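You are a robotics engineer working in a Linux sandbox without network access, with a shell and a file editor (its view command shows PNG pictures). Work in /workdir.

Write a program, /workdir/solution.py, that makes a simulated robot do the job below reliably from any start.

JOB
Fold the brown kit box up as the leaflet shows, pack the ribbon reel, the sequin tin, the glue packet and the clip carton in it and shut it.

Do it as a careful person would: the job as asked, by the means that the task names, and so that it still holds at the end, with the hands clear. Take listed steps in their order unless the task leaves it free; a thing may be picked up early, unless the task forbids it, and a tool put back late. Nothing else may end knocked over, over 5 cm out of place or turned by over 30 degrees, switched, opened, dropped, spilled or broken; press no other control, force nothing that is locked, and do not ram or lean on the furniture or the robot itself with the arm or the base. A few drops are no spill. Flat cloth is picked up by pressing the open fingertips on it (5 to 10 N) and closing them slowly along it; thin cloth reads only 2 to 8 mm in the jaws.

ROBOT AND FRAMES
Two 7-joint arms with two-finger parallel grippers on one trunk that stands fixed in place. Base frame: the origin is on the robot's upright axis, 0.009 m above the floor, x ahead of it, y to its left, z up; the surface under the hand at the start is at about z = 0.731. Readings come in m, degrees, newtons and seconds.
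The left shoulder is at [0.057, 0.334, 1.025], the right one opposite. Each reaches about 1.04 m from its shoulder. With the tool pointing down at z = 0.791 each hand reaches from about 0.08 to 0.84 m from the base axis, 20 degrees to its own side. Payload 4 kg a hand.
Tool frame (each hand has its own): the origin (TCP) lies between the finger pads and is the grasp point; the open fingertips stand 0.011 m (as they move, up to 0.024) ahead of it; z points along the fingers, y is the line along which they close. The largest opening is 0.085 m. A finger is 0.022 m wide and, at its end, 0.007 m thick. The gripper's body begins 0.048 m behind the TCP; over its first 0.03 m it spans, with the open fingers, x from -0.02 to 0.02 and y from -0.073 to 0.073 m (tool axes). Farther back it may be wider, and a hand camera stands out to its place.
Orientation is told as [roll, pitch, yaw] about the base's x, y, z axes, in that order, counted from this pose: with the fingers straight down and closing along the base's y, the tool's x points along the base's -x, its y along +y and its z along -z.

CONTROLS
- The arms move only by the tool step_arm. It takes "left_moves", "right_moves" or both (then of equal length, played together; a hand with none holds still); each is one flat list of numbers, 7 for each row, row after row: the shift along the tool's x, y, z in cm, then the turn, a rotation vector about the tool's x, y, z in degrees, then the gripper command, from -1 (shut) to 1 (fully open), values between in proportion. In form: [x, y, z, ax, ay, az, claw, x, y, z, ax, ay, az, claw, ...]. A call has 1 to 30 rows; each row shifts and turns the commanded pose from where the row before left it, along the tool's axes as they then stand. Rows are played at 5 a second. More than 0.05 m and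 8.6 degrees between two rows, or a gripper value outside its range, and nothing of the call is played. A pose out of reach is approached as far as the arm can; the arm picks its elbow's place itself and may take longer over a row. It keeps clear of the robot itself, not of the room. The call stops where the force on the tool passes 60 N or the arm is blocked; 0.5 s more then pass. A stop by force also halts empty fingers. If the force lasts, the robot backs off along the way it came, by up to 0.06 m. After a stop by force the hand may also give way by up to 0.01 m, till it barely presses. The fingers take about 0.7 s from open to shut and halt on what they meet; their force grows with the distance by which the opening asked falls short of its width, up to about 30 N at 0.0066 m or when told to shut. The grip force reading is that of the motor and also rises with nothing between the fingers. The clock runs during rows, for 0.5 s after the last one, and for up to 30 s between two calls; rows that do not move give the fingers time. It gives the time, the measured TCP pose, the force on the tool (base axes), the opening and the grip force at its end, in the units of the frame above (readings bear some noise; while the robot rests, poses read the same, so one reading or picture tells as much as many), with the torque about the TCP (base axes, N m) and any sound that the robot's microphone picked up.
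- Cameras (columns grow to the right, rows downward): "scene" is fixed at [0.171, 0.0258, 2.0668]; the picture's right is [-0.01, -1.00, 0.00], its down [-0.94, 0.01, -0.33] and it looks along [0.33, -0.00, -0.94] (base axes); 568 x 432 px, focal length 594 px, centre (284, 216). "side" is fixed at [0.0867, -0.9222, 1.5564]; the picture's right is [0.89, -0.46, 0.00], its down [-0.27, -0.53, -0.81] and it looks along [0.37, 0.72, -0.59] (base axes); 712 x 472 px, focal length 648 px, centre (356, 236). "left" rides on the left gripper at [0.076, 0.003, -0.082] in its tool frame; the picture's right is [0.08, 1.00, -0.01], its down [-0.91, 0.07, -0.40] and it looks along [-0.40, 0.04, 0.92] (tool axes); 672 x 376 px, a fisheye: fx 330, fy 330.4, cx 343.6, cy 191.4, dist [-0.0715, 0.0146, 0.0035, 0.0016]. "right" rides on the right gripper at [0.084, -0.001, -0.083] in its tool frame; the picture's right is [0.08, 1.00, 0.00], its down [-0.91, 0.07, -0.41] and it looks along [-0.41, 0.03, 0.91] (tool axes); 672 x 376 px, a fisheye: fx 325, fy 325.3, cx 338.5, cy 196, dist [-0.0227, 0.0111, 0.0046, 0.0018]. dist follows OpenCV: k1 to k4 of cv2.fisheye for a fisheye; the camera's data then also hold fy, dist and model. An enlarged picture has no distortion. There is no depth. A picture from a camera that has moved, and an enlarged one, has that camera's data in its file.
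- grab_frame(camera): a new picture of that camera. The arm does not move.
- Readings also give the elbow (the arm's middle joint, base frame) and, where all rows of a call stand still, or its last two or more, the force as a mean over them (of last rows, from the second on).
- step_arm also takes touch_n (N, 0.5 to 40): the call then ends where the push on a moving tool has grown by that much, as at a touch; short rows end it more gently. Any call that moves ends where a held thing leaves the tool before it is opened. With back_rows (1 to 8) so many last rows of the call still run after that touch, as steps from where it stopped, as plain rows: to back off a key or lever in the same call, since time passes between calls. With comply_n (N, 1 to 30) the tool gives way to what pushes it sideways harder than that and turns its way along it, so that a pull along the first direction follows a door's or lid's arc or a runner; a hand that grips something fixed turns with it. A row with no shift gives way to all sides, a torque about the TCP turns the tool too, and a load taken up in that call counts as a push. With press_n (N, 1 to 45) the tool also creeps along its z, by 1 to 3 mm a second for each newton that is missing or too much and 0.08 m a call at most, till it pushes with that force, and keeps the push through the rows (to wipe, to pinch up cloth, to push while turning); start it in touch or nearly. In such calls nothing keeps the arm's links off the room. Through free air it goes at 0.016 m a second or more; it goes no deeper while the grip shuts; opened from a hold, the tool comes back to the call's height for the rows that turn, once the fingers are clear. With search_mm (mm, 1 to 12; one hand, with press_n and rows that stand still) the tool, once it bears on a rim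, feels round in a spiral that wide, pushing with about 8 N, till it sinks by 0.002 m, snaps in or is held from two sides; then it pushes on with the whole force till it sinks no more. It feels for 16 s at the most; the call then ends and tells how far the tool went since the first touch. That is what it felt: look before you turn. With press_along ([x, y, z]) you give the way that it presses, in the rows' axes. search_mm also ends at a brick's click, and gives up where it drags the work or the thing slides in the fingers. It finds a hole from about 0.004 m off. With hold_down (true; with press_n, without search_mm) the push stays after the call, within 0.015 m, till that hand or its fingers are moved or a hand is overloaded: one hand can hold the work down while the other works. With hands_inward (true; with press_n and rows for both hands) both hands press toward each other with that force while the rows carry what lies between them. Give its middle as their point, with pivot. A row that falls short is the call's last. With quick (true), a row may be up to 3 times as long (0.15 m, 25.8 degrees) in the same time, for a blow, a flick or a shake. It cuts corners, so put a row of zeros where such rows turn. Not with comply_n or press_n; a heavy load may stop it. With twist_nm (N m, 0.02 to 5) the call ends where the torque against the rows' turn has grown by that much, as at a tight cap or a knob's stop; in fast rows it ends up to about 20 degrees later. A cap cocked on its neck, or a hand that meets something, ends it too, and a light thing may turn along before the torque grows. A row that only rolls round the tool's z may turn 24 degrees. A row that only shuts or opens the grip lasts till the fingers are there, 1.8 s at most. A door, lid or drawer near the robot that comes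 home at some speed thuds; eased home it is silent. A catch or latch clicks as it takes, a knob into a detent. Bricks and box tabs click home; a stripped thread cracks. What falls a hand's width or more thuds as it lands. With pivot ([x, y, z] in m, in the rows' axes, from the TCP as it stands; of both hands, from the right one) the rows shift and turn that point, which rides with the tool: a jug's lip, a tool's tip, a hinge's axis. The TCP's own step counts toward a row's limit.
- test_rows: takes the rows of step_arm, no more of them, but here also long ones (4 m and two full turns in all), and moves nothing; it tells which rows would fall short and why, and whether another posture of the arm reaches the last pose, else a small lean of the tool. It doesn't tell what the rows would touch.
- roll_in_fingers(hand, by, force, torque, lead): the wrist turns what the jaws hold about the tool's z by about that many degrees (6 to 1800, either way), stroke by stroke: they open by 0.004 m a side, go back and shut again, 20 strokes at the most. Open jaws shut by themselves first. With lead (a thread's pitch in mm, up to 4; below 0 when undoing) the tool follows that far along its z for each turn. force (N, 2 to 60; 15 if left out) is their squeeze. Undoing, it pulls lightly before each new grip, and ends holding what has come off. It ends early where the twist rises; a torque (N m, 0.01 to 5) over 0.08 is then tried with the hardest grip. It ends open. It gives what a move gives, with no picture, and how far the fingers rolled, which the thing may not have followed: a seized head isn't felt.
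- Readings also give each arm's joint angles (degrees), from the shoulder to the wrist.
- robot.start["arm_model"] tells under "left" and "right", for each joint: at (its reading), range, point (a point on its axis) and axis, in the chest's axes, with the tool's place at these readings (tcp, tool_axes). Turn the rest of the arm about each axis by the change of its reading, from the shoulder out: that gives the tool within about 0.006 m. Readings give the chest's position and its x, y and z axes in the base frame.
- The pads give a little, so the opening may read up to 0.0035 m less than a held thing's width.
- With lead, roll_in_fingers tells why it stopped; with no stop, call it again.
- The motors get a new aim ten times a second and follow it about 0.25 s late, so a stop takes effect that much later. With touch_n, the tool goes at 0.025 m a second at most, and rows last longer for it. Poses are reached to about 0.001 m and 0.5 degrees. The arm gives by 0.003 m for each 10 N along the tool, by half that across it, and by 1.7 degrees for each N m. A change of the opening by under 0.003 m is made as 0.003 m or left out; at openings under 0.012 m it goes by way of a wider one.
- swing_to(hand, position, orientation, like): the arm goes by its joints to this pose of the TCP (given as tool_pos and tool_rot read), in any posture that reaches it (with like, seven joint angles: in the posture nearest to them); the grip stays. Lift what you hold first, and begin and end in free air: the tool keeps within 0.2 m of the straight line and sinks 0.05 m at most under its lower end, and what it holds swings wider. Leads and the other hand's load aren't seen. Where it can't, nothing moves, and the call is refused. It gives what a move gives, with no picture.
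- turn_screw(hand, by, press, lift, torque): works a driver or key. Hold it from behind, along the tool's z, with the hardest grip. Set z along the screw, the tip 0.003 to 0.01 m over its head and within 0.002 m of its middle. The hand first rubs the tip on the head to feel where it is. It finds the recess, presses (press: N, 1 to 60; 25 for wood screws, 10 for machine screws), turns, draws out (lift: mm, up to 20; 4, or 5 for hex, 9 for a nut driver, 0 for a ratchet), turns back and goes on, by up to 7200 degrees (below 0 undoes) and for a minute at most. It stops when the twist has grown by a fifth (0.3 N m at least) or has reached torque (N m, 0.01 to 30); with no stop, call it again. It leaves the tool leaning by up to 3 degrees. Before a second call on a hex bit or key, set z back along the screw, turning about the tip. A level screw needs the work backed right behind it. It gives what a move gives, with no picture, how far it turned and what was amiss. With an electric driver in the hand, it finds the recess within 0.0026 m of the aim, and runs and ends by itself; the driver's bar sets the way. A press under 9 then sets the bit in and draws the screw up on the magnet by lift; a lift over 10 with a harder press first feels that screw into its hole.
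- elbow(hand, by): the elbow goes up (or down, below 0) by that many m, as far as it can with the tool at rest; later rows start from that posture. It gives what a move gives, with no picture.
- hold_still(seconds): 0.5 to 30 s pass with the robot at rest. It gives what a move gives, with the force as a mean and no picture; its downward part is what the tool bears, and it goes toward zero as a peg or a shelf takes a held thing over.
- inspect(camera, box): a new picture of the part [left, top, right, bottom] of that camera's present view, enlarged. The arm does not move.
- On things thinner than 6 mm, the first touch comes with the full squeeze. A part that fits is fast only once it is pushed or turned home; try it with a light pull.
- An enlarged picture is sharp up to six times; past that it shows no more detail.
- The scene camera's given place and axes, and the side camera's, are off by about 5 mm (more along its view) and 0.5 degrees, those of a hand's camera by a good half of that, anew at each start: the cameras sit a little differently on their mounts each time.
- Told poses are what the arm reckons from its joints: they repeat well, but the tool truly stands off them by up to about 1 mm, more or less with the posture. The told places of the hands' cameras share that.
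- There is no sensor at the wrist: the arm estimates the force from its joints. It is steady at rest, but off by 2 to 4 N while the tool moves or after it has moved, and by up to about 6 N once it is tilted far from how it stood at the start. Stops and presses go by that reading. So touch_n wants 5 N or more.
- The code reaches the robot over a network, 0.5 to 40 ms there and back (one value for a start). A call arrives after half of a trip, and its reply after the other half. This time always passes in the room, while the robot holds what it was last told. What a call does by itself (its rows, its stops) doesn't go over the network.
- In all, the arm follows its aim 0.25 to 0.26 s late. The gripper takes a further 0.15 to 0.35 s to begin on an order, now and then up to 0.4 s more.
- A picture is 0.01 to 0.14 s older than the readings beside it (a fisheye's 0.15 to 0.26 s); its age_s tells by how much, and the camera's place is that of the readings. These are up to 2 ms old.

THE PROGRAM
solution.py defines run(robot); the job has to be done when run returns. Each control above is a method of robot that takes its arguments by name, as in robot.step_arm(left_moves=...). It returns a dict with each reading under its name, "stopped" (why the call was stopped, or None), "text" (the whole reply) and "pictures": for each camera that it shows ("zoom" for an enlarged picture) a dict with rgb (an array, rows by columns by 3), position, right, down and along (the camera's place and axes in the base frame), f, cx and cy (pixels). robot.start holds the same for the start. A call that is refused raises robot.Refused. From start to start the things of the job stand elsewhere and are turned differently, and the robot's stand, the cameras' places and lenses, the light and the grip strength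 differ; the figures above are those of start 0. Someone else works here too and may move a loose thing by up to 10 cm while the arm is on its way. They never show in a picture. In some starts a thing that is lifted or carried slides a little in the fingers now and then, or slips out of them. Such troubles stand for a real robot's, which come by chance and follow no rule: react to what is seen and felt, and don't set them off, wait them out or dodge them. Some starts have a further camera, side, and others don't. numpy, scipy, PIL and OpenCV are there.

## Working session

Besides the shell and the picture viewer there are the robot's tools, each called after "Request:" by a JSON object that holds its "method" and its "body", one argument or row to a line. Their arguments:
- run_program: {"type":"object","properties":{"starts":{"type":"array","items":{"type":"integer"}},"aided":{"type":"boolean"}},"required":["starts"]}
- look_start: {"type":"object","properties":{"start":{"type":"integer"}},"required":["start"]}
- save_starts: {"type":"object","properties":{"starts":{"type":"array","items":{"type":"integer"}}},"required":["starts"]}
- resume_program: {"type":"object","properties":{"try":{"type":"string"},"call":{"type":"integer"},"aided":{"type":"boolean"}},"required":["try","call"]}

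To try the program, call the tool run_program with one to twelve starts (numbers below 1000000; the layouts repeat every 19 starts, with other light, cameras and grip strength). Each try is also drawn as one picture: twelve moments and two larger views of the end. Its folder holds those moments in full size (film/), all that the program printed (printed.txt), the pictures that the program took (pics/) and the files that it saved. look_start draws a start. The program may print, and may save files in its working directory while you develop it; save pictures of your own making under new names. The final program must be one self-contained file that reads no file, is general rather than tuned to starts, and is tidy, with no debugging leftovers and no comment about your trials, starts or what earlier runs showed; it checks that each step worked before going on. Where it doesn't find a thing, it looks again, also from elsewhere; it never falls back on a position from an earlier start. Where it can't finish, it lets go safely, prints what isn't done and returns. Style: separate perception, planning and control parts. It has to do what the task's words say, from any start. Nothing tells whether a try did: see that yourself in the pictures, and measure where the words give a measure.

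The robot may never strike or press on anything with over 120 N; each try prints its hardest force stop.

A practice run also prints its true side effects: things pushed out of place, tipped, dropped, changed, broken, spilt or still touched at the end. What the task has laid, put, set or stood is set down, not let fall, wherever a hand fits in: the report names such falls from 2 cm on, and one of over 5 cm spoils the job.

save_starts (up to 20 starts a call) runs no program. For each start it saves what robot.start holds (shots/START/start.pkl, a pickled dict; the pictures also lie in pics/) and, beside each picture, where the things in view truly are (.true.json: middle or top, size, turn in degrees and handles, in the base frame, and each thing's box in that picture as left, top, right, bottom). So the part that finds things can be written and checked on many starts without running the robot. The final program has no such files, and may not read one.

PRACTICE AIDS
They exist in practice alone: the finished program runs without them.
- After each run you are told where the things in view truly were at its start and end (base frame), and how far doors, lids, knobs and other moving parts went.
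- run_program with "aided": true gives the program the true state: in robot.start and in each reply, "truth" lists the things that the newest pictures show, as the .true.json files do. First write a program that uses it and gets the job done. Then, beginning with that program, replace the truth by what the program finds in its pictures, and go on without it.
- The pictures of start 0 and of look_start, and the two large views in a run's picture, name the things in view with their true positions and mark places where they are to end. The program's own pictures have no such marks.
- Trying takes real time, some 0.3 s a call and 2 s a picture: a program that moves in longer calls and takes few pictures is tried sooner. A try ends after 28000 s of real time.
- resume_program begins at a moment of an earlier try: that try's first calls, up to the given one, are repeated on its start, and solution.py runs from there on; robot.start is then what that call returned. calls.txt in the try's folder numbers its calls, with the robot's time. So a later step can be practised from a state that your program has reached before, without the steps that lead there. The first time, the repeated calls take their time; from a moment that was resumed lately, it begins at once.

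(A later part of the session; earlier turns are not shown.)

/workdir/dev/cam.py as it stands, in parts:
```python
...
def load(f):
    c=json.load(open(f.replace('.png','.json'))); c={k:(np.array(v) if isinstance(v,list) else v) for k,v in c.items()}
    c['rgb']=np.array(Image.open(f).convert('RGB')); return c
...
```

```bash
cd /workdir && cat src/e_arms.py src/f_job.py
```

```text
# ======================================================================== control

# ------------------------------------------------------------------------ the arms

JOINT_STIFFNESS = np.array([860, 680, 1820, 3760, 410, 450, 450])


def compliance(model, joint_angles):
    """How far the tool of an arm in this posture gives way to a force, in mm/N."""
    points, axes = np.array([*model['point'], model['tcp']]), np.array(model['axis'])
    for joint, change in enumerate(np.subtract(joint_angles, model['at'])):
        swing = turn(axes[joint], change).T
        points[joint + 1:] = points[joint] + (points[joint + 1:] - points[joint]) @ swing
        axes[joint + 1:] = axes[joint + 1:] @ swing
    levers = np.cross(axes, points[-1] - points[:-1])
    return 1000 * (levers.T / JOINT_STIFFNESS) @ levers + 0.17 * np.eye(3)


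def encode(hand, way):
    """A waypoint as numbers that can be blended: TCP, lean, turn within the wrist's range, and opening."""
    lean = Rotation.align_vectors([way.axes[:, 2]], [-UP])[0]
    x, y, _ = lean.inv().apply(-way.axes[:, 0])
    middle = 155 * SIDE[hand]
    yaw = middle + wrap(np.degrees(np.arctan2(y, x)) - middle)
    return np.array([*(way.tip - way.axes[:, 2] * tip_length(way.width)), *lean.as_rotvec(degrees=True)[:2], yaw, way.width])


def attitude(pose):
    return Rotation.from_rotvec([*pose[3:5], 0], degrees=True) * Rotation.from_matrix(tool(pose[5]))


class Arms:
    """Moves both hands through absolute waypoints."""

    def __init__(self, robot):
        self.robot = robot
        self.reading = robot.start
        self.model = robot.start['arm_model']
        self.aim = {hand: encode(hand, self.now(hand)) for hand in HANDS}
        self.sag = {hand: np.zeros(3) for hand in HANDS}
        self.heard = ''

    def now(self, hand):
        return hand_state(self.reading, hand)

    def aimed_width(self, hand):
        return self.aim[hand][6]

    def grip_force(self, hand):
        return self.reading[hand + '_grip_force']

    def wait(self, seconds):
        self.reading = self.robot.hold_still(seconds=seconds)
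        self.heard += str(self.reading.get('heard', ''))

    def trim(self, hand):
        """Make up for how far a hand that hangs free stands off its aim."""
        self.sag[hand] = np.clip(0.75 * (encode(hand, self.now(hand)) - self.aim[hand])[:3], -3, 3)

    def unwind(self):
        """Roll both hands by half a turn toward the middle of their last joint's range."""
        self.reading = self.robot.step_arm(**{
            hand + '_moves': [0, 0, 0, 0, 0, -12.0 * SIDE[hand] * float(np.sign(self.reading[hand + '_joint angles'][6])), 1] * 15
            for hand in HANDS})
        self.aim = {hand: encode(hand, self.now(hand)) for hand in HANDS}

    def spread(self, hand):
        """Swing an elbow that has drifted inward out to its own side."""
        line = wrist(self.now(hand)) - SHOULDER[hand]
        elbow = 1000 * np.array(self.reading[hand + '_elbow']) - SHOULDER[hand]
        elbow -= line * (elbow @ line) / (line @ line)
        if SIDE[hand] * np.cross(UP, line) @ elbow < sin(35) * np.linalg.norm(line) * np.linalg.norm(elbow):
            self.reading = self.robot.elbow(hand=hand, by=float(cos(50) * np.linalg.norm(elbow) - elbow[2]) / 1000)

    def move(self, paths, step=45, carrying=False, **options):
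        """Play a path for one hand or both; tell whether a touch that was asked for ended it."""
        poses = {}
        for hand, ways in paths.items():
            give = compliance(self.model[hand], self.reading[hand + '_joint angles'])
            poses[hand] = [encode(hand, way._replace(tip=way.tip + give @ way.push - self.sag[hand])) for way in ways]
        for _ in range(12):
            poses = {hand: self._in_rows(hand, goals, step) for hand, goals in poses.items() if goals}
            if not poses:
                return False
            count = min(30, max(map(len, poses.values())))
            played = self._play({hand: (rows + rows[-1:] * count)[:count] for hand, rows in poses.items()}, options)
            stopped = self.reading['stopped']
            if stopped and 'left the tool' in stopped:
                if carrying:
                    raise Slip(stopped)
            elif stopped and 'touch_n' in options:
                return True
            elif stopped:
                raise Trouble(stopped)
            poses = {hand: rows[played:] for hand, rows in poses.items()}
        raise Trouble('a path could not be followed')

    def _in_rows(self, hand, goals, step):
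        poses = [self.aim[hand]]
        for goal in goals:
            change = goal - poses[-1]
            count = int(max(np.linalg.norm(change[:3]) / step, (np.hypot(*change[3:5]) + abs(change[5])) / 8.5)) + 1
            poses += [np.append(pose[:6], goal[6]) for pose in np.linspace(poses[-1], goal, count + 1)[1:]]
        return poses[1:]

    def _play(self, poses, options):
        """One call of the robot; keeps the aims in step with its commanded poses and gives the count of rows played."""
        moves = {}
        for hand, rows in poses.items():
            moves[hand + '_moves'] = np.concatenate([
                [*attitude(last).inv().apply(pose[:3] - last[:3]) / 10,
                 *(attitude(last).inv() * attitude(pose)).as_rotvec(degrees=True), 2 * pose[6] / OPEN - 1]
                for last, pose in zip([self.aim[hand]] + rows, rows)]).tolist()
        self.reading = self.robot.step_arm(**moves, **options)
        self.heard += str(self.reading.get('heard', ''))
        short = dict(re.findall(r'(left|right) hand out of reach[^\n]*?row (\d+)', self.reading['text']))
        ends = [*short.values(), *re.findall(r'in row (\d+)', self.reading['stopped'] or ''), *map(len, poses.values())]
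        played = max(min(map(int, ends)), 1)
        self.aim.update({hand: rows[played - 1].copy() for hand, rows in poses.items()})
        shortfall = 0
        for hand in HANDS if self.reading['stopped'] else short:
            reached = encode(hand, self.now(hand))
            shortfall = max(shortfall, np.linalg.norm((reached - self.aim[hand])[:6]))
            self.aim[hand][:6] = reached[:6]
        if short and shortfall > 25:
            raise Trouble('a pose was out of reach')
        return played


# ------------------------------------------------------------------------ the job

class Job:
    """The steps of the job; each checks its result and raises Trouble where it can't get there."""

    def __init__(self, robot):
        self.robot, self.arms, self.sight = robot, Arms(robot), Sight()
        self.borders = (None, None)
        self.things = {}
        self.holds = {}
        self.springy = set()
        self.set_share = 0.63

    # .................................................................... moving

    def here(self, hand):
        return self.sight.frame.local_way(self.arms.now(hand)._replace(width=self.arms.aimed_width(hand)))

    def go(self, paths, **options):
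        """Play paths that are given in the box's frame; a hand that holds the box braces against the other's push."""
        paths = {hand: [self.sight.frame.world_way(way) for way in ways] for hand, ways in paths.items()}
        for hand, hold in self.holds.items():
            paths[hand] = [hold._replace(push=hold.push - way.push * [0.75, 0.75, 0]) for way in paths[other(hand)]]
        return self.arms.move(paths, **options)

    def travel(self, goals, z=ABOVE):
        """Bring hands over their goals, at this height or more."""
        paths = {}
        for hand, goal in goals.items():
            here = self.here(hand)
            paths[hand] = [level(here, z)] * int(here.tip[2] < z - 5) + [level(goal, max(z, goal.tip[2]))]
        self.go(paths)

    def hold(self, holds):
        self.go({hand: landing(hold)[:1] for hand, hold in holds.items()}, step=18)
        self.go({hand: landing(hold)[1:] for hand, hold in holds.items()})
        self.holds = {hand: self.sight.frame.world_way(hold) for hand, hold in holds.items()}

    def let_go(self):
        holds, self.holds = self.holds, {}
        self.arms.move({hand: landing(hold)[-2::-1] + [level(hold, self.sight.frame.origin[2] + ABOVE)]
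                        for hand, hold in holds.items()})

    def take(self, stance):
        """Look at the box from a stance, then hold it down."""
        self.let_go()
        for _ in range(3):
            self.travel({other(stance.holder): stance.lookout})
            self.travel({stance.holder: stance.hold})
            if self.look([other(stance.holder)]) < 8:
                return self.hold({stance.holder: stance.hold})
        raise Trouble('the box keeps moving')

    # .................................................................... looking

    def picture(self, camera):
        return self.sight.view(camera, self.robot.grab_frame(camera=camera), self.arms.reading)

    def overview(self, x=400):
        """A picture of the whole table, with the arms out of the way."""
        self.let_go()
        z = self.sight.frame.origin[2] + 270
        self.travel({hand: self.sight.frame.local_way(at((x, 520 * SIDE[hand], z), tool(180))) for hand in HANDS}, RAISED)
        return self.picture('scene')

    def look(self, hands, guesses=({},)):
        """Measure the box anew, with these guesses at creases that have changed; tell how far it has moved."""
        before = self.sight.frame
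        self.arms.wait(0.5)
        views = [self.picture(hand) for hand in hands]
        if not self.sight.choose(views, sorted(self.springy), guesses):
            self.sight.search(views[0], 120, 24)
            if not self.sight.choose(views, sorted(self.springy), guesses):
                raise Trouble('the box is not seen as it should be')
        corners = [(0, 150, 0), (0, -250, 0)]
        return np.linalg.norm(self.sight.frame.world(corners) - before.world(corners), axis=1).max()

    def crease(self, hand, name, *guesses):
        """Look how a crease stands."""
        self.look([hand], [{name: guess} for guess in guesses])
        return self.sight.angles[name]

    def find_things(self, view, names):
        near = np.array([500, 0, self.sight.frame.origin[2] + THING_HEIGHT])
        found = {name: self.sight.find_thing(view, name, near, 600, 2.0) for name in names}
        self.things.update({name: thing for name, thing in found.items() if thing})

    def survey(self):
        """Find the blank and the things, feel the table's height and set the cameras right by the blank's outline."""
        self.arms.unwind()
        for x in (400, 300, 500):
            scene = self.overview(x)
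            if not self.sight.find_blank(scene):
                continue
            views = []
            for goals in surveying(self.sight.frame):
                self.arms.move({hand: [goal] for hand, goal in goals.items()})
                self.arms.wait(0.5)
                views += [self.picture(hand) for hand in HANDS]
            for view in views[:2]:
                self.sight.learn_card(view)
            self.feel_table()
            if self.sight.fit([scene] + views, mounts=True, reaches=(25, 12, 5, 2)) > 0.7:
                self.borders = self.sight.borders(scene)
                return self.find_things(scene, KINDS)
        raise Trouble('the blank was not found')

    def feel_table(self):
        probe = at((0, 30, 26), tool(270))
        self.travel({'left': probe})
        self.go({'left': [probe]}, step=25)
        if not self.go({'left': [level(probe, -25)]}, step=4, touch_n=7):
            raise Trouble('the table was not felt')
        self.go({'left': [self.here('left')._replace(push=np.array([0, 0, -8]))]})
        frame = self.sight.frame
        self.sight.frame = Frame(*frame.origin[:2], self.arms.now('left').tip[2] - CARD, frame.yaw)
        self.travel({'left': probe})

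    # .................................................................... folding

    def slide_box(self, room):
        """Slide the box to where it has this room."""
        self.let_go()
        goal = work_place(room, self.sight.frame, self.borders, self.things.values())
        for attempt in range(6):
            holds = dragging(self.sight.frame, goal, self.borders[0])
            self.travel(holds, 120)
            if self.look(HANDS) > 20:
                continue
            frame = self.sight.frame
            if max(np.linalg.norm(goal.origin - frame.origin), 3 * abs(goal.yaw - frame.yaw)) < 5 + 2 * attempt:
                return
            self.hold(holds)
            self.arms.move({hand: drag_path(hold, frame, goal) for hand, hold in holds.items()})
            self.sight.frame, self.holds = goal, {hand: goal.world_way(hold) for hand, hold in holds.items()}
            self.let_go()
        raise Trouble('the box would not slide into reach')

    def lift(self, hand, flap, **how):
        self.travel({hand: flap.approach()[0]})
        self.go({hand: flap.approach()[1:]}, step=25)
        self.arms.trim(hand)
        for path in flap.lift(**how):
            self.go({hand: path})

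    def fold(self, stance, flap, wanted, least, limit, dwell):
        """Fold a panel over, a little farther each time, until it springs back to no less than the wanted angle."""
        hand, rest = other(stance.holder), 0
        self.springy.add(flap.name)
        for _ in range(4):
            top = min(wanted / self.set_share, limit)
            there, back = flap.overfold(top)
            if rest < 0.4 * top:
                self.lift(hand, flap)
            else:
                self.travel({hand: there[0]})
            self.go({hand: there})
            self.arms.wait(dwell)
            self.go({hand: back})
            self.travel({hand: stance.lookout})
            rest = self.crease(hand, flap.name, top * self.set_share, 0)
            if rest > 0.4 * top:
                self.set_share = rest / top
            if rest > (least if top == limit else wanted - 3):
                return
        if rest < least - 6:
            raise Trouble(f'the {flap.name} would not stay up')

    def fold_ear(self, stance, name):
        hand = other(stance.holder)
        there, back = ear_paths(name)
        for _ in range(3):
            self.travel({hand: there[0]})
            self.go({hand: there[:1]}, step=25)
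            self.arms.trim(hand)
            self.go({hand: there[1:]})
            self.go({hand: back})
            self.travel({hand: stance.lookout})
            if self.crease(hand, name, 84, 0):
                return
        raise Trouble(f'the {name} would not fold in')

    def fold_sides(self):
        self.slide_box(TRAY_ROOM)
        self.take(SIDE_STANCE)
        for side in SIDES:
            self.fold(SIDE_STANCE, side, 98, 84, 154, 9)

    def fold_ears(self):
        for end in ('far', 'near'):
            self.fold_ear(SIDE_STANCE, end + ' front ear')
        self.take(EAR_STANCE)
        for end in ('far', 'near'):
            self.fold_ear(EAR_STANCE, end + ' back ear')

    def fold_front(self):
        """Raise the front wall, roll the inner wall over the ears and press its tabs into their slots."""
        self.let_go()
        self.travel({'left': FRONT_STANCE.lookout})
        self.arms.spread('left')
        self.take(FRONT_STANCE)
        self.lift('left', INNER_WALL, top=58, first=8, force=15)
        approach, rise, roll = front_wall_paths()
        self.go({'left': approach})
        self.arms.trim('left')
        self.go({'left': rise})
        self.go({'left': roll[:6]})
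        self.let_go()
        self.go({'left': roll[6:]})
        self.go({'right': [at((-45, -60, 100), astride_wall(0, 50).axes, 50), astride_wall(85, 50, 7)]})
        self.arms.trim('right')
        self.go({'right': [astride_wall(55, 50, 7), astride_wall(26, 50, 5)]}, step=8)
        self.go({'right': [astride_wall(24, width) for width in (42, 42, 34, 34, 26, 26, 18, 18, 15, 15)]})
        self.arms.heard = ''
        self.go({'left': [level(roll[-1], 65), level(on_wall(45, 0), 65), on_wall(45, 10), on_wall(45, 25)]}, step=10)
        self.go({'right': [astride_wall(16, 15)] * 2 + [astride_wall(16, 0)] * 3})
        self.go({'right': [astride_wall(16, 15)] * 3})
        self.go({'left': [level(on_wall(45, 0), 65)]})
        self.go({'right': [astride_wall(16, 15), astride_wall(90, 15), at((-45, -130, 130), tool(0))]})
        self.go({'left': [level(on_wall(0, 0), 65)] + [on_wall(0, force) for force in (12, 25, 40)]}, step=10)
        self.arms.wait(6)
        self.go({'left': [on_wall(0, 0), level(on_wall(0, 0), 90)]})
        if 'click' not in self.arms.heard:
            raise Trouble('the tabs did not click home')
        self.springy = set()
        self.sight.angles.update({name: 90 for name in PANELS if re.search('side|ear$|front|top|inner', name)})

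    def fold_wings(self):
        self.slide_box(LID_ROOM)
        self.take(WING_STANCE)
        self.set_share = 0.61
        for wing in WINGS:
            self.fold(WING_STANCE, wing, 97, 92, 175, 7)
        self.fold(WING_STANCE, LID_FLAP, 66, 55, 160, 7)

    def fold_back(self):
        """Lift the lid by its flap, get the fingers behind it and raise the back wall."""
        self.take(BACK_STANCE)
        self.springy.add('back wall')
        for _ in range(3):
            flap = self.sight.angles['flap']
            self.go({'right': [holding_flap(0, flap, 30, 70), holding_flap(0, flap, 30, 55)]})
            self.arms.trim('right')
            self.go({'right': [holding_flap(0, flap, 30)] + [holding_flap(0, flap)] * 2}, step=20)
            self.go({'right': [holding_flap(wall, flap) for wall in sweep(0, 55, 5)]})
            self.arms.wait(3)
            self.go({'right': [holding_flap(wall, flap) for wall in sweep(55, 15, 6)]
                     + [holding_flap(15, flap, 36)] * 2 + [holding_flap(15, flap, 36, 75), BACK_STANCE.lookout]})
            if self.crease('right', 'back wall', 20, 28, 12, 0) > 12:
                break
        else:
            raise Trouble('the lid would not lift')
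        start = behind_lid(10, 0)
        self.go({'right': [at((0, -370, 170), start.axes), at((0, -350, start.tip[2] + 10), start.axes)]})
        self.arms.trim('right')
        self.go({'right': [behind_lid(wall, max(wall - 45, 0) / 4) for wall in sweep(12, 90, 5)]})
        self.arms.wait(6)
        self.go({'right': [behind_lid(wall, 0) for wall in sweep(90, 25, 7)]
                 + [at((0, -350, 90), start.axes), at((0, -350, RAISED), start.axes), BACK_STANCE.lookout]})
        if self.crease('right', 'back wall', 40, 48, 32, 20) < 27:
            raise Trouble('the back wall would not stay up')

    # .................................................................... packing

    def spot(self, hand, name, near, reach=130):
        self.arms.wait(0.5)
        return self.sight.find_thing(self.picture(hand), name, near, reach, 1.0)

    def pick(self, hand, name):
        """Take a thing between the fingers; gives the grip, or None."""
        frame, thing = self.sight.frame, self.things[name]
        points = obstacles(frame, self.sight.angles, [self.things[key] for key in self.things if key != name], self.borders[1])
        self.travel({hand: viewing(grasp(name, thing, hand, frame, points))}, RAISED)
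        self.go({hand: [viewing(grasp(name, thing, hand, frame, points))]})
        thing = self.spot(hand, name, thing.middle)
        if not thing:
            return None
        grip = grasp(name, thing, hand, frame, points)
        self.go({hand: [level(grip, 80), level(grip, 40)]})
        self.arms.trim(hand)
        again = self.spot(hand, name, thing.middle, 60)
        if not again or np.linalg.norm(again.middle - thing.middle) > 9:
            return None
        if self.go({hand: [grip]}, step=5, touch_n=7):
            return None
        for width in thing.width + 1.5 - 3.2 * np.arange(6):
            grip = grip._replace(width=width)
            self.go({hand: [grip] * 4})
            if self.arms.grip_force(hand) > 5:
                return grip
        return None

    def put(self, hand, name, grip):
        path = carry_path(name, hand, grip)
        self.go({hand: path + [level(path[-1], 34)]}, step=25)
        self.arms.trim(hand)
        self.go({hand: [level(path[-1], 6.5)]}, step=4, touch_n=7)
        loose = level(path[-1], self.here(hand).tip[2])._replace(width=self.arms.now(hand).width + 8)
        self.go({hand: [loose] * 4})
        self.go({hand: [level(loose, 40), level(loose, 100)]}, step=20)

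    def pack(self):
        scene = self.overview()
        self.sight.choose([scene], ['back wall'], [{}])
        self.find_things(scene, KINDS)
        for name in KINDS:
            hand = 'left' if self.sight.frame.local(self.things[name].middle)[1] > 0 else 'right'
            grip = self.pick(hand, name)
            if not grip:
                raise Trouble('no grip')
            self.put(hand, name, grip)
            if name == 'sequin tin':
                self.travel({'left': at((0, 240, 120), tool(270))})

    # .................................................................... shutting

    def shut(self):
        """Swing the lid over, push its flap in behind the front wall and press the lid home."""
        self.travel({'right': LID_STANCE.lookout}, RAISED)
        self.take(LID_STANCE)
        start = behind_lid(self.sight.angles['back wall'] - 12, 0)
        self.go({'right': [at((0, -360, RAISED), start.axes), at((0, -350, start.tip[2]), start.axes)]})
        self.arms.trim('right')
        self.go({'right': [start] + [behind_lid(wall, max(wall - 30, 0) / 6) for wall in sweep(self.sight.angles['back wall'], 90, 7)]})
        if self.go({'right': [behind_lid(90, lid, np.interp(lid, [10, 60], [147, 110])) for lid in sweep(16, 64, 6)]}, touch_n=10):
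            raise Trouble('a wing caught on a side')
        self.go({'right': [behind_lid(90, 64, radius, lean) for radius, lean in ((97, 34), (85, 26), (72, 26))]
                 + [astride_lid(64, width, 4, 0) for width in (0, 15, 30, 45, 60, 70, 78, 78)]
                 + [astride_lid(64, gap=4, tilt=7), astride_lid(64, gap=4), astride_lid(66)]})
        hold, self.holds = LID_STANCE.hold, {}
        self.go({'left': [level(hold, 49), at((0, 94, 56), hold.axes), at((0, 125, 60), hold.axes)]})
        self.go({'right': [astride_lid(71)]})
        flap = self.sight.angles['flap']
        self.go({'left': [before_flap(71, flap, 0, 12), before_flap(71, flap), before_flap(71, 80, 1),
                          before_flap(71, 90, 2), before_flap(71, 102, 2.7)]}, step=6)
        if self.go({'right': [astride_lid(75), astride_lid(80, force=3)]}, step=4, touch_n=10):
            raise Trouble('the flap caught on the front wall')
        self.go({'left': [at((0, 115, 62), tool(270, 0, 10)), at((0, 180, 130), tool(270))]})
        self.go({'right': [astride_lid(85, force=2), astride_lid(90, force=3), astride_lid(92, force=10)]}, step=4)
        self.arms.wait(8)
        free = astride_lid(90, OPEN, force=0)
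        self.go({'right': [astride_lid(91, OPEN, force=2)] * 3 + [free, level(free, ABOVE), at((0, -150, 130), tool(-270))]})
        self.arms.wait(5)
        self.sight.angles.update({name: 90 for name in PANELS if name != 'base'})
        self.springy = {'back wall', 'lid'}
        self.look(HANDS, [{'lid': lid} for lid in (90, 80, 70, 60)])
        if self.sight.angles['back wall'] + self.sight.angles['lid'] < 175:
            raise Trouble('the lid came up again')

    def withdraw(self):
        """Let go and lift both hands clear."""
        self.let_go()
        for hand in HANDS:
            here = self.here(hand)
            if self.arms.grip_force(hand) > 3 and self.arms.now(hand).width > 1.5:
                here = here._replace(width=min(self.arms.now(hand).width + 8, OPEN))
            self.go({hand: [level(here, here.tip[2])] * 4 + [level(here, max(150, here.tip[2]))]}, step=20)


STEPS = {'find the blank': Job.survey, 'fold the sides': Job.fold_sides, 'fold the ears': Job.fold_ears,
         'fold the front wall': Job.fold_front, 'fold the wings and the flap': Job.fold_wings,
         'fold the back wall': Job.fold_back, 'pack the things': Job.pack, 'shut the lid': Job.shut}


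def run(robot):
    job, undone = Job(robot), list(STEPS)
    try:
        while undone:
            STEPS[undone[0]](job)
            undone.pop(0)
        print('The box is folded, packed and shut.')
    except (Trouble, robot.Refused) as trouble:
        print(f'Stopped: {trouble}. Not done: {", ".join(undone)}.')
    try:
        job.withdraw()
    except (Trouble, robot.Refused) as trouble:
        print(f'The hands could not be lifted all the way: {trouble}.')
```

```bash
cd /workdir && cat dev/h.py dev/s.sh dev/v.py dev/mock.py; ls runs | tail -20
```

```text
# ---- dev harness
import pickle,sys,time,base64,traceback,copy
LOG=open('log.txt','w')
def log(*a): print(*a,file=LOG,flush=True)
def f1(v): return ','.join('%.1f'%x for x in np.ravel(v))
def f0(v): return ','.join('%.0f'%x for x in np.ravel(v))
TN={'front wall':'A','wall top':'B','inner wall':'C','back wall':'K','lid':'L','lid flap':'F','left side':'S+','right side':'S-','left front ear':'FE+','right front ear':'FE-','left back ear':'BE+','right back ear':'BE-','left lid wing':'W+','right lid wing':'W-'}
MN={k.replace('left','far').replace('right','near').replace('lid ',''):v for k,v in TN.items()}
class DEV: n=0; job=None; T={}; peek=(); views=[]; last={}; t=0
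PIV={'front wall':(0,86.5),'back wall':(0,-86.5),'right side':(-81.5,0),'left side':(81.5,0)}
def tframe(T):
    A=[];B=[]; pv=dict(PIV); flat=lambda n: n in T and abs(T[n]['now'])<4
    if flat('back wall'):
        pv['lid']=(0,-134.5)
        if flat('lid'): pv['lid flap']=(0,-296.7); pv['right lid wing']=(-76.5,-216.5); pv['left lid wing']=(76.5,-216.5)
    if flat('front wall'): pv['wall top']=(0,135)
    for k,m in pv.items():
        if k in T: A.append(m);B.append(T[k]['pivot'][:2])
    if len(A)<2: return None
    A=np.array(A)@[1,1j];B=np.array(B)*1000@[1,1j]
    r=((B-B.mean())*np.conj(A-A.mean())).sum(); r/=abs(r); o=B.mean()-r*A.mean()
    return np.array([o.real,o.imag,np.degrees(np.angle(r))])
def caller():
    fr=sys._getframe(2)
    while fr.f_code.co_name in('move','_play','wait','go','picture','<listcomp>','<dictcomp>','call','wrapped','travel','play') and fr.f_back: fr=fr.f_back
    return f'{fr.f_code.co_name}:{fr.f_lineno-JOB0}'
def note_truth(r):
    T={t['name'].replace('brown kit box ',''):t for t in r.get('truth') or []}; DEV.T.update(T); o=''
    for k,s in TN.items():
        if k in T and abs(T[k]['now']-DEV.last.get(k,0))>0.9: DEV.last[k]=T[k]['now']; o+=f" {s}={T[k]['now']:.0f}"
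    if T.get('brown kit box',{}).get('tilt'): o+=f" tilt {T['brown kit box']['tilt']}"
    return o
class Spy:
    def __init__(s,r): s.r=r; s.start=r.start; s.Refused=r.Refused
    def __getattr__(s,name):
        def call(**kw):
            if DEV.n>900: raise SystemExit('call budget')
            r=getattr(s.r,name)(**kw); DEV.n+=1; who=caller(); o=f'#{DEV.n} {who}'; F=DEV.job.sight.frame
            if name in('step_arm','hold_still'):
                DEV.t=r['time']
                if name=='step_arm': DEV.T={}
                for h in HANDS:
                    w=F.local_way(hand_state(r,h)); old=F.local_way(DEV.job.arms.now(h))
                    if np.linalg.norm(w.tip-old.tip)>1.5 or abs(w.width-old.width)>1 or np.linalg.norm(w.push-old.push)>5:
                        o+=f" |{h[0]} {f1(w.tip) if w.tip[2]<70 else f0(w.tip)}"
                        if np.linalg.norm(w.push)>4.5: o+=f" f={f0(w.push)}"
                        if w.width>1: o+=f" w={w.width:.1f} g={r[h+'_grip_force']:.0f}"
                if r['stopped']: o+=' STOP '+r['stopped'][8:66]
                if r.get('heard'): o+=f" SOUND {r['heard']}"
                o+=''.join(' SHORT '+l[:5]+l[l.find(':'):] for l in r['text'].split('\n') if 'out of reach' in l)
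                if who.split(':')[0] in DEV.peek and 'truth' in s.start:
                    o+=' T:'+note_truth(s.r.grab_frame(camera='side' if 'side' in DEV.cams else 'left')); DEV.n+=1
                if '|' in o or 'S' in o or 'T:' in o: log(o)
            else:
                t=note_truth(r)
                if t: log(o,kw.get('camera',''),'T:'+t)
            return r
        return call
def patch():
    fit,find=Sight.fit,Sight.find_thing
    def wrapped(s,views,creases=(),**kw):
        before=copy.deepcopy(s); t0=time.process_time(); q=fit(s,views,creases,**kw); t=tframe(DEV.T); est=np.r_[s.frame.origin[:2],s.frame.yaw]
        tv={v:DEV.T[k]['now'] for k,v in TN.items() if k in DEV.T}
        log(f'  #{DEV.n} fit {q:.2f} {f1(est)}','' if t is None else 'err '+f1(est-t),*(f"{MN[c]}={s.angles[c]:.0f}"+(f"({s.angles[c]-tv[MN[c]]:+.0f})" if MN[c] in tv and abs(s.angles[c]-tv[MN[c]])>1 else '') for c in creases))
        if kw.get('mounts'): log('  z',f1(s.frame.origin[2]),DEV.T.get('brown kit box',{}).get('foot_top_z'))
        keep('fit',before,views,(creases,kw)); return q
    def wrapped2(s,view,name,*a):
        th=find(s,view,name,*a); t=DEV.T.get(name); o=f'  #{DEV.n} {view.camera} {name}: '+('none' if not th else f1([*th.middle[:2],th.yaw,th.length,th.width]))
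        if th and t: o+=' err '+f1([*(th.middle[:2]-np.array(t['centre'][:2])*1000),0 if KINDS[name].round else wrap(th.yaw-t['yaw'],180),th.length-t['size'][0]*1000,th.width-t['size'][1]*1000])
        log(o); keep('find',s,[view],(name,)+a); return th
    pl=Arms._play
    def play(a,*k):
        n=pl(a,*k); pickle.dump((DEV.n,{h:(p[:3]/1000,attitude(p).as_matrix()) for h,p in a.aim.items()},{k:v for k,v in a.reading.items() if k not in('pictures','truth')}),HIST); HIST.flush(); return n
    Sight.fit,Sight.find_thing,Arms._play=wrapped,wrapped2,play
def sight_state(s): return copy.deepcopy(dict(vars(s),frame=[*s.frame.origin,s.frame.yaw]))
def keep(kind,s,views,args):
    pickle.dump((kind,DEV.n,sight_state(s),[(v.camera,v.lens,[tuple(h) for h in v.hands]) for v in views],args,DEV.T),VIEWS); VIEWS.flush()
VIEWS=open('views.pkl','wb'); HIST=open('moves.pkl','wb')
def pack_state(o):
    if isinstance(o,(Way,Thing,Border)): return ('@',type(o).__name__,tuple(o))
    if isinstance(o,Frame): return ('@','Frame',(*o.origin,o.yaw))
    if isinstance(o,dict): return {k:pack_state(v) for k,v in o.items()}
    if isinstance(o,tuple): return tuple(map(pack_state,o))
    return o
def unpack_state(o):
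    if isinstance(o,tuple) and o and isinstance(o[0],str) and o[0]=='@': return globals()[o[1]](*o[2])
    if isinstance(o,dict): return {k:unpack_state(v) for k,v in o.items()}
    if isinstance(o,tuple): return tuple(map(unpack_state,o))
    return o
plain_run=run
def run(robot):
    patch(); robot=Spy(robot); init=Job.__init__; names=list(STEPS); first=0; st=None; DEV.cams=list(robot.start['pictures'])
    if RESUME and robot.start.get('time',0)>0:
        st=min(pickle.loads(base64.b64decode(RESUME)),key=lambda s: np.linalg.norm(np.subtract(s['pos'],robot.start['left_tool_pos']))); first=st['step']; DEV.n=st['n']; DEV.cams=st['cams']
    def new_init(job,robot):
        robot.start.setdefault('arm_model',None); init(job,robot); DEV.job=job
        if st:
            for o,k in((job,'job'),(job.sight,'sight'),(job.arms,'arms')): vars(o).update(unpack_state(st[k]))
    Job.__init__=new_init
    def stepper(i,f):
        def step(job):
            if i>first:
                job.arms.wait(0.5)
                pickle.dump(dict(step=i,n=DEV.n,cams=DEV.cams,pos=job.arms.reading['left_tool_pos'],**{k:pack_state({a:b for a,b in vars(o).items() if a not in('robot','arms','sight','reading')}) for o,k in((job,'job'),(job.sight,'sight'),(job.arms,'arms'))}),open(f'state{i}.pkl','wb'))
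            log(f'== {i} {names[i]} call {DEV.n} t={DEV.t:.0f}')
            try: f(job)
            except Exception as e: log('FAILED',repr(e),'' if isinstance(e,Trouble) else traceback.format_exc()[-900:]); raise
        return step
    for i,k in enumerate(names):
        STEPS[k]=stepper(i,STEPS[k])
        if not first<=i<=LAST: del STEPS[k]
    plain_run(robot); log(f'== end t={DEV.t:.0f}')
#!/bin/bash
# s.sh RUN [regex] [from-regex]: compact log view
for d in /workdir/runs/$1*; do echo "-- $(basename $d)"; awk "/${3:-.}/{f=1} f" $d/log.txt | grep -E "${2:-==|T:|FAILED|STOP|SOUND|SHORT}" | cut -c1-${W:-150}; done
import pickle,glob,sys,copy,time,os
exec(''.join(open('/workdir/src/'+f).read() for f in('a_base.py','b_box.py','c_sight.py','d_plan.py')))
_h=open('/workdir/dev/h.py').read(); exec(_h[_h.index('def f1'):_h.index('def caller')])
from PIL import Image
np.set_printoptions(precision=1,suppress=True,linewidth=200)
def records(d):
    f=open(d+'/views.pkl','rb')
    while True:
        try: kind,n,st,vs,args,T=pickle.load(f)
        except Exception: return
        S=Sight(); vars(S).update(st); S.frame=Frame(*st['frame'])
        yield kind,n,S,[View(c,l,S.mounts[c],[Way(*h) for h in hs]) for c,l,hs in vs],args,T
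def draw(S,v,reach=2):
    im=v.rgb.astype(np.uint8).copy(); n,p,N,px=v.silhouette(S.frame,S.angles); e=v.card_edges(S.frame,S.angles,S.card[v.camera],reach)[3]-np.sum(px*N,1)
    for q,x in zip(px,e): cv2.circle(im,tuple(np.round(q).astype(int).tolist()),1,(0,0,255) if np.isnan(x) else (0,255,0) if abs(x)<2 else (255,0,0),-1)
    return im,e,n,p
def show(ims,cols=2):
    h=max(i.shape[0] for i in ims); w=max(i.shape[1] for i in ims); W=np.zeros((h*-(-len(ims)//cols),w*min(cols,len(ims)),3),np.uint8)
    for k,i in enumerate(ims): W[k//cols*h:k//cols*h+i.shape[0],k%cols*w:k%cols*w+i.shape[1]]=i
    Image.fromarray(W).save('/workdir/pics/a.png')
"""kinematic stand-in with perfect sight: checks hand-hand clearance, reach and row limits of src/*"""
import numpy as np,pickle,sys,os,glob
from scipy.spatial.transform import Rotation as Rot
_old=open('old/mock.py').read(); exec(_old[_old.index('R0='):_old.index('class Mock')])
parts=[open(f).read() for f in sorted(glob.glob('src/?_*.py'))]; exec(compile(''.join(parts),'sol','exec')); JOB0=''.join(parts[:-1]).count('\n')
compliance=lambda h,t: np.zeros((3,3))
class Mock:
    class Refused(Exception): pass
    def __init__(s,start):
        s.start=start; s.n=0; s.t=0; s.pics=0; s.seen={}
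        s.s={h:[np.array(start[h+'_tool_pos'])*1000,Rot.from_euler('xyz',start[h+'_tool_rot'],degrees=True).as_matrix()@R0,start[h+'_width']*1000] for h in SH}
    def reply(s):
        r=dict(s.start); r['stopped']=None; s.n+=1; r['heard']='click, click'
        for h,(p,R,w) in s.s.items():
            r[h+'_tool_pos']=p/1000; r[h+'_tool_rot']=Rot.from_matrix(R@R0).as_euler('xyz',degrees=True); r[h+'_width']=w/1000; r[h+'_grip_force']=9
        return r
    def step_arm(s,**kw):
        rows={h:np.reshape(kw[h+'_moves'],(-1,7)) for h in SH if h+'_moves' in kw}; worst=(1e9,); reach=0; near=999
        n=len(next(iter(rows.values()))); s.t+=n*.2+.5
        for i in range(n):
            for h,r in rows.items():
                r=r[i]; assert np.linalg.norm(r[:3])<=5 and (np.linalg.norm(r[3:6])<=8.6 or not r[:5].any()) and abs(r[6])<=1,r
                p,R,w=s.s[h]; s.s[h]=[p+R@r[:3]*10,R@Rot.from_rotvec(r[3:6],degrees=True).as_matrix(),(r[6]+1)*42.5]
                d=np.linalg.norm(s.s[h][0]-309.5*s.s[h][1][:,2]-SH[h]); reach=max(reach,d); near=min(near,d)
            if np.linalg.norm(s.s['left'][0]-s.s['right'][0])<330:
                worst=min(worst,clear(s.s['left'],s.s['right'])+(i,),(round(np.linalg.norm(forearm('left',*s.s['left'][:2])[:,None]-forearm('right',*s.s['right'][:2]),axis=2).min()-95,1),'arm','arm',i))
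        if worst[0]<10 or reach>728 or near<280:
            fr=sys._getframe(1); o=[]
            while fr.f_code.co_name!='run':
                if fr.f_code.co_name not in('_play','move','go','travel'): o.append(f'{fr.f_code.co_name}:{fr.f_lineno-JOB0}')
                fr=fr.f_back
            print(' ',' '.join(o),*(worst if worst[0]<10 else ()),'reach %.0f..%.0f'%(near,reach))
        return s.reply()
    def elbow(s,**k): return s.reply()
    def hold_still(s,seconds): s.t+=seconds; return s.reply()
    def grab_frame(s,camera): s.pics+=1; return s.reply()
L=pickle.load(open('dev/lay.pkl','rb'))
for st in sys.argv[1:] or ['0']:
    t,B,I=L[st]; print('start',st); PUT=set()
    def blank(s,v): s.frame=Frame(*t); return True
    Sight.find_blank=blank; Sight.learn_card=Sight.search=Sight.search_crease=lambda *a: None; Sight.fit=lambda *a,**k: 1; Job.feel_table=lambda s: None
    Sight.borders=lambda s,v: tuple(Border(*b) for b in B)
    Sight.find_thing=lambda s,v,n,*a: Thing(s.frame.world([*SPOTS[n],20]) if n in PUT else np.array(I[n]['centre'])*1000+[0,0,9],I[n]['yaw'],*(np.array(I[n]['size'][:2])*1000))
    if not hasattr(Job,'put0'): Job.put0=Job.put
    def put(s,h,n,*a): r=s.put0(h,n,*a); PUT.add(n); return r
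    Job.put=put
    r=Mock(pickle.load(open(f'shots/{int(st)%19}/start.pkl','rb'))); run(r); print('  calls',r.n,'time %.0f'%r.t,'pictures',r.pics)
041_start0
042_start0
043_start0
044_start0
045_start20
045_start21
045_start24
045_start27
045_start29
045_start32
045_start33
045_start37
046_start0
046_start13
046_start2
046_start5
047_start2
048_start13
048_start2
048_start5
```

```bash
cd /workdir && python3 - <<'E'
import pickle,numpy as np
np.set_printoptions(precision=1,suppress=True,linewidth=200)
M=pickle.load(open('runs/048_start2/moves.pkl','rb'))
print(type(M),len(M)); print(M[-1])
E
```

```text
<class 'tuple'> 3
{'stopped': None, 'text': "time: 6.8\nleft_tool_pos: [0.3993, 0.5201, 1.0319]\nleft_tool_rot: [-0.1, -0.1, -179.7]\nleft_wrist_force: [0.3, -0.3, 0.6]\nleft_ft_torque: [0.02, -0.14, -0.19]\nleft_width: 0.0\nleft_grip_force: 18.3\nleft_joint angles: [-3.7, 12.9, 32.1, 96.2, -7.0, 72.9, 37.0]\nleft_elbow: [0.1569, 0.343, 1.434]\nright_tool_pos: [0.402, -0.5202, 1.0316]\nright_tool_rot: [0.1, -0.2, -179.8]\nright_wrist_force: [-0.6, 1.2, -0.9]\nright_ft_torque: [-0.08, -0.21, -0.06]\nright_width: 0.0\nright_grip_force: 17.9\nright_joint angles: [-17.1, 12.5, 15.1, 95.3, -3.2, 72.7, 33.0]\nright_elbow: [0.147, -0.3631, 1.435]\nleft joints allow a turn about the tool's z of: [140.0, -270.0]\nright joints allow a turn about the tool's z of: [270.0, -150.0]\nchest position: [-0.0002, 0.0001, 1.0246]\nchest axes: [[1.0, 0.0, 0.0], [0.0, 1.0, 0.0], [0.0, 0.0, 1.0]]", 'time': 6.8, 'left_tool_pos': [0.3993, 0.5201, 1.0319], 'left_tool_rot': [-0.1, -0.1, -179.7], 'left_wrist_force': [0.3, -0.3, 0.6], 'left_ft_torque': [0.02, -0.14, -0.19], 'left_width': 0.0, 'left_grip_force': 18.3, 'left_joint angles': [-3.7, 12.9, 32.1, 96.2, -7.0, 72.9, 37.0], 'left_elbow': [0.1569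, 0.343, 1.434], 'right_tool_pos': [0.402, -0.5202, 1.0316], 'right_tool_rot': [0.1, -0.2, -179.8], 'right_wrist_force': [-0.6, 1.2, -0.9], 'right_ft_torque': [-0.08, -0.21, -0.06], 'right_width': 0.0, 'right_grip_force': 17.9, 'right_joint angles': [-17.1, 12.5, 15.1, 95.3, -3.2, 72.7, 33.0], 'right_elbow': [0.147, -0.3631, 1.435], "left joints allow a turn about the tool's z of": [140.0, -270.0], "right joints allow a turn about the tool's z of": [270.0, -150.0], 'chest position': [-0.0002, 0.0001, 1.0246], 'chest axes': [[1.0, 0.0, 0.0], [0.0, 1.0, 0.0], [0.0, 0.0, 1.0]]}
```

```bash
cd /workdir && cat > dev/mv.py <<'E'
import pickle,numpy as np
np.set_printoptions(precision=1,suppress=True,linewidth=200)
def moves(d):
    f=open(d+'/moves.pkl','rb')
    while True:
        try: yield pickle.load(f)
        except Exception: return
E
python3 - <<'E'
import sys; sys.path.insert(0,'dev')
from mv import *
for d in ('runs/048_start2','runs/047_start2'):
    print(d)
    M=list(moves(d))
    for n,aim,r in M[::6][:-4]+M[-24:]:
        print(n,'L',np.array(r['left_tool_pos'])*1000,'el',np.array(r['left_elbow'])*1000,'R',np.array(r['right_tool_pos'])*1000,'el',np.array(r['right_elbow'])*1000, 'SHORT' if 'out of reach' in r['text'] else '')
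E
```

```text
runs/048_start2
2 L [ 399.3  520.1 1031.9] el [ 156.9  343.  1434. ] R [ 402.  -520.2 1031.6] el [ 147.  -363.1 1435. ] 
18 L [489.1 153.6 774.9] el [ 287.   141.1 1325.1] R [430.3 -56.1 941.5] el [ 167.8 -156.9 1393. ] 
28 L [477.5 164.8 776. ] el [ 300.1  173.  1332.9] R [451.7 -54.  775.9] el [ 279.1 -160.  1341. ] 
40 L [477.2 162.9 776.2] el [ 297.8  171.9 1333.1] R [447.6 -83.1 775.8] el [ 286.8 -187.  1349.2] 
52 L [476.3 163.8 776.2] el [ 296.9  168.  1332.1] R [448.1 -82.8 775.8] el [ 287.8 -187.  1348.1] 
63 L [491.7 237.8 901.4] el [ 232.9  187.  1381. ] R [467.8  89.5 771.9] el [ 373.  -239.9 1291.1] 
69 L [416.6 159.9 792.1] el [ 236.   130.9 1350.9] R [468.2  89.8 771.9] el [ 373.  -239.9 1291.1] 
78 L [576.9 134.1 817.2] el [ 303.9  119.9 1294.9] R [468.9  89.2 771.9] el [ 375.  -241.8 1290. ] 
88 L [615.8 233.1 779.4] el [ 364.8  166.8 1265.1] R [467.7  89.4 771.8] el [ 373.9 -241.  1291.1] 
96 L [435.3 186.5 779.1] el [ 316.1  118.  1284. ] R [467.7  89.5 771.8] el [ 373.9 -241.  1291.1] 
106 L [475.  149.  781.9] el [ 331.9  213.1 1324.1] R [449.2 -36.  900.5] el [ 204.9 -146.9 1375. ] 
112 L [474.8 148.6 776.7] el [ 337.9  217.9 1320.9] R [445.4 -37.2 901.9] el [ 202.9 -149.  1376.8] 
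123 L [474.8 149.  850.5] el [ 288.1  222.2 1361.1] R [446.6 -37.  901.7] el [ 204.  -151.1 1377. ] 
133 L [458.  293.7 901.8] el [ 235.9  117.  1343.1] R [466.7  90.7 772. ] el [ 404.8 -284.  1262.1] 
134 L [505.6 327.6 851.4] el [ 308.   132.1 1301.1] R [466.7  90.7 772. ] el [ 405.2 -284.9 1262.2] 
135 L [504.6 327.6 775.6] el [ 341.1  126.9 1263.1] R [466.7  90.7 772. ] el [ 405. -285. 1261.] 
136 L [503.8 321.3 772.1] el [ 336.9  118.9 1261.9] R [466.7  90.9 772.1] el [ 404.9 -284.  1262. ] 
137 L [499.9 297.  813.4] el [ 304.1  107.  1285. ] R [466.5  90.8 772.1] el [ 403.1 -280.  1263.9] 
138 L [505.3 336.6 827.4] el [ 322.2  136.  1290.9] R [466.5  90.6 772. ] el [ 402.8 -282.  1264. ] 
140 L [551.3 337.2 775.2] el [ 407.9  238.1 1243. ] R [466.5  90.6 772. ] el [ 402.8 -282.  1264. ] 
142 L [528.8 195.8 851.7] el [ 268.    75.  1286.9] R [466.5  90.6 772. ] el [ 402.8 -282.  1264. ] 
144 L [528.6 177.1 827.9] el [ 296.1   69.1 1255. ] R [466.4  90.6 772. ] el [ 402.8 -282.  1264. ] 
145 L [528.6 177.3 826. ] el [ 297.2   68.1 1253.9] R [467.   90.4 848.4] el [ 388.  -319.8 1288. ] 
147 L [529.1 180.8 818. ] el [ 300.1   69.1 1251.9] R [466.5  90.8 848.5] el [ 388.  -319.8 1288. ] 
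149 L [529.4 181.5 815.6] el [ 301.1   69.  1251. ] R [444.3  85.8 858. ] el [ 356.1 -262.  1316.2] SHORT
151 L [529.5 182.3 814.5] el [ 301.    68.9 1250.1] R [444.5  85.5 857.8] el [ 356.1 -262.  1316.2] SHORT
153 L [529.6 182.6 813.5] el [ 302.1   69.2 1250. ] R [444.5  85.5 857.8] el [ 356.1 -262.  1316.2] SHORT
155 L [529.9 182.7 813.1] el [ 302.    69.1 1249.1] R [444.6  85.5 857.8] el [ 356.1 -262.  1316.2] SHORT
157 L [529.9 182.9 812.8] el [ 302.    68.  1248.9] R [444.6  85.5 857.8] el [ 356.1 -262.  1316.2] SHORT
159 L [529.7 183.1 812.5] el [ 302.    68.  1248.9] R [444.6  85.5 857.8] el [ 356.1 -262.  1316.2] SHORT
161 L [529.7 183.2 812.1] el [ 302.2   67.9 1247.9] R [444.6  85.5 857.8] el [ 356.1 -262.  1316.2] SHORT
163 L [529.9 183.2 811.8] el [ 302.2   67.9 1247.9] R [444.6  85.5 857.8] el [ 356.1 -262.  1316.2] SHORT
165 L [529.9 183.2 811.6] el [ 302.2   67.9 1247.9] R [444.6  85.5 857.8] el [ 356.1 -262.  1316.2] SHORT
167 L [530.  183.3 811.4] el [ 302.2   67.9 1247.9] R [444.6  85.5 857.8] el [ 356.1 -262.  1316.2] SHORT
169 L [530.  183.3 811.3] el [ 302.2   67.9 1247.9] R [444.6  85.5 857.8] el [ 356.1 -262.  1316.2] SHORT
171 L [529.9 183.3 811.1] el [ 302.9   68.  1247.7] R [444.6  85.5 857.8] el [ 356.1 -262.  1316.2] SHORT
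172 L [529.8 182.8 922.7] el [ 272.1   90.9 1299. ] R [444.7  85.6 857.7] el [ 356.1 -262.  1316.2] 
173 L [530.  183.  922.1] el [ 271.9   91.1 1297.9] R [444.5  85.3 918.2] el [ 338. -279. 1337.] 
runs/047_start2Traceback (most recent call last):
  File "<stdin>", line 5, in <module>
  File "/workdir/dev/mv.py", line 4, in moves
    f=open(d+'/moves.pkl','rb')
FileNotFoundError: [Errno 2] No such file or directory: 'runs/047_start2/moves.pkl'
```

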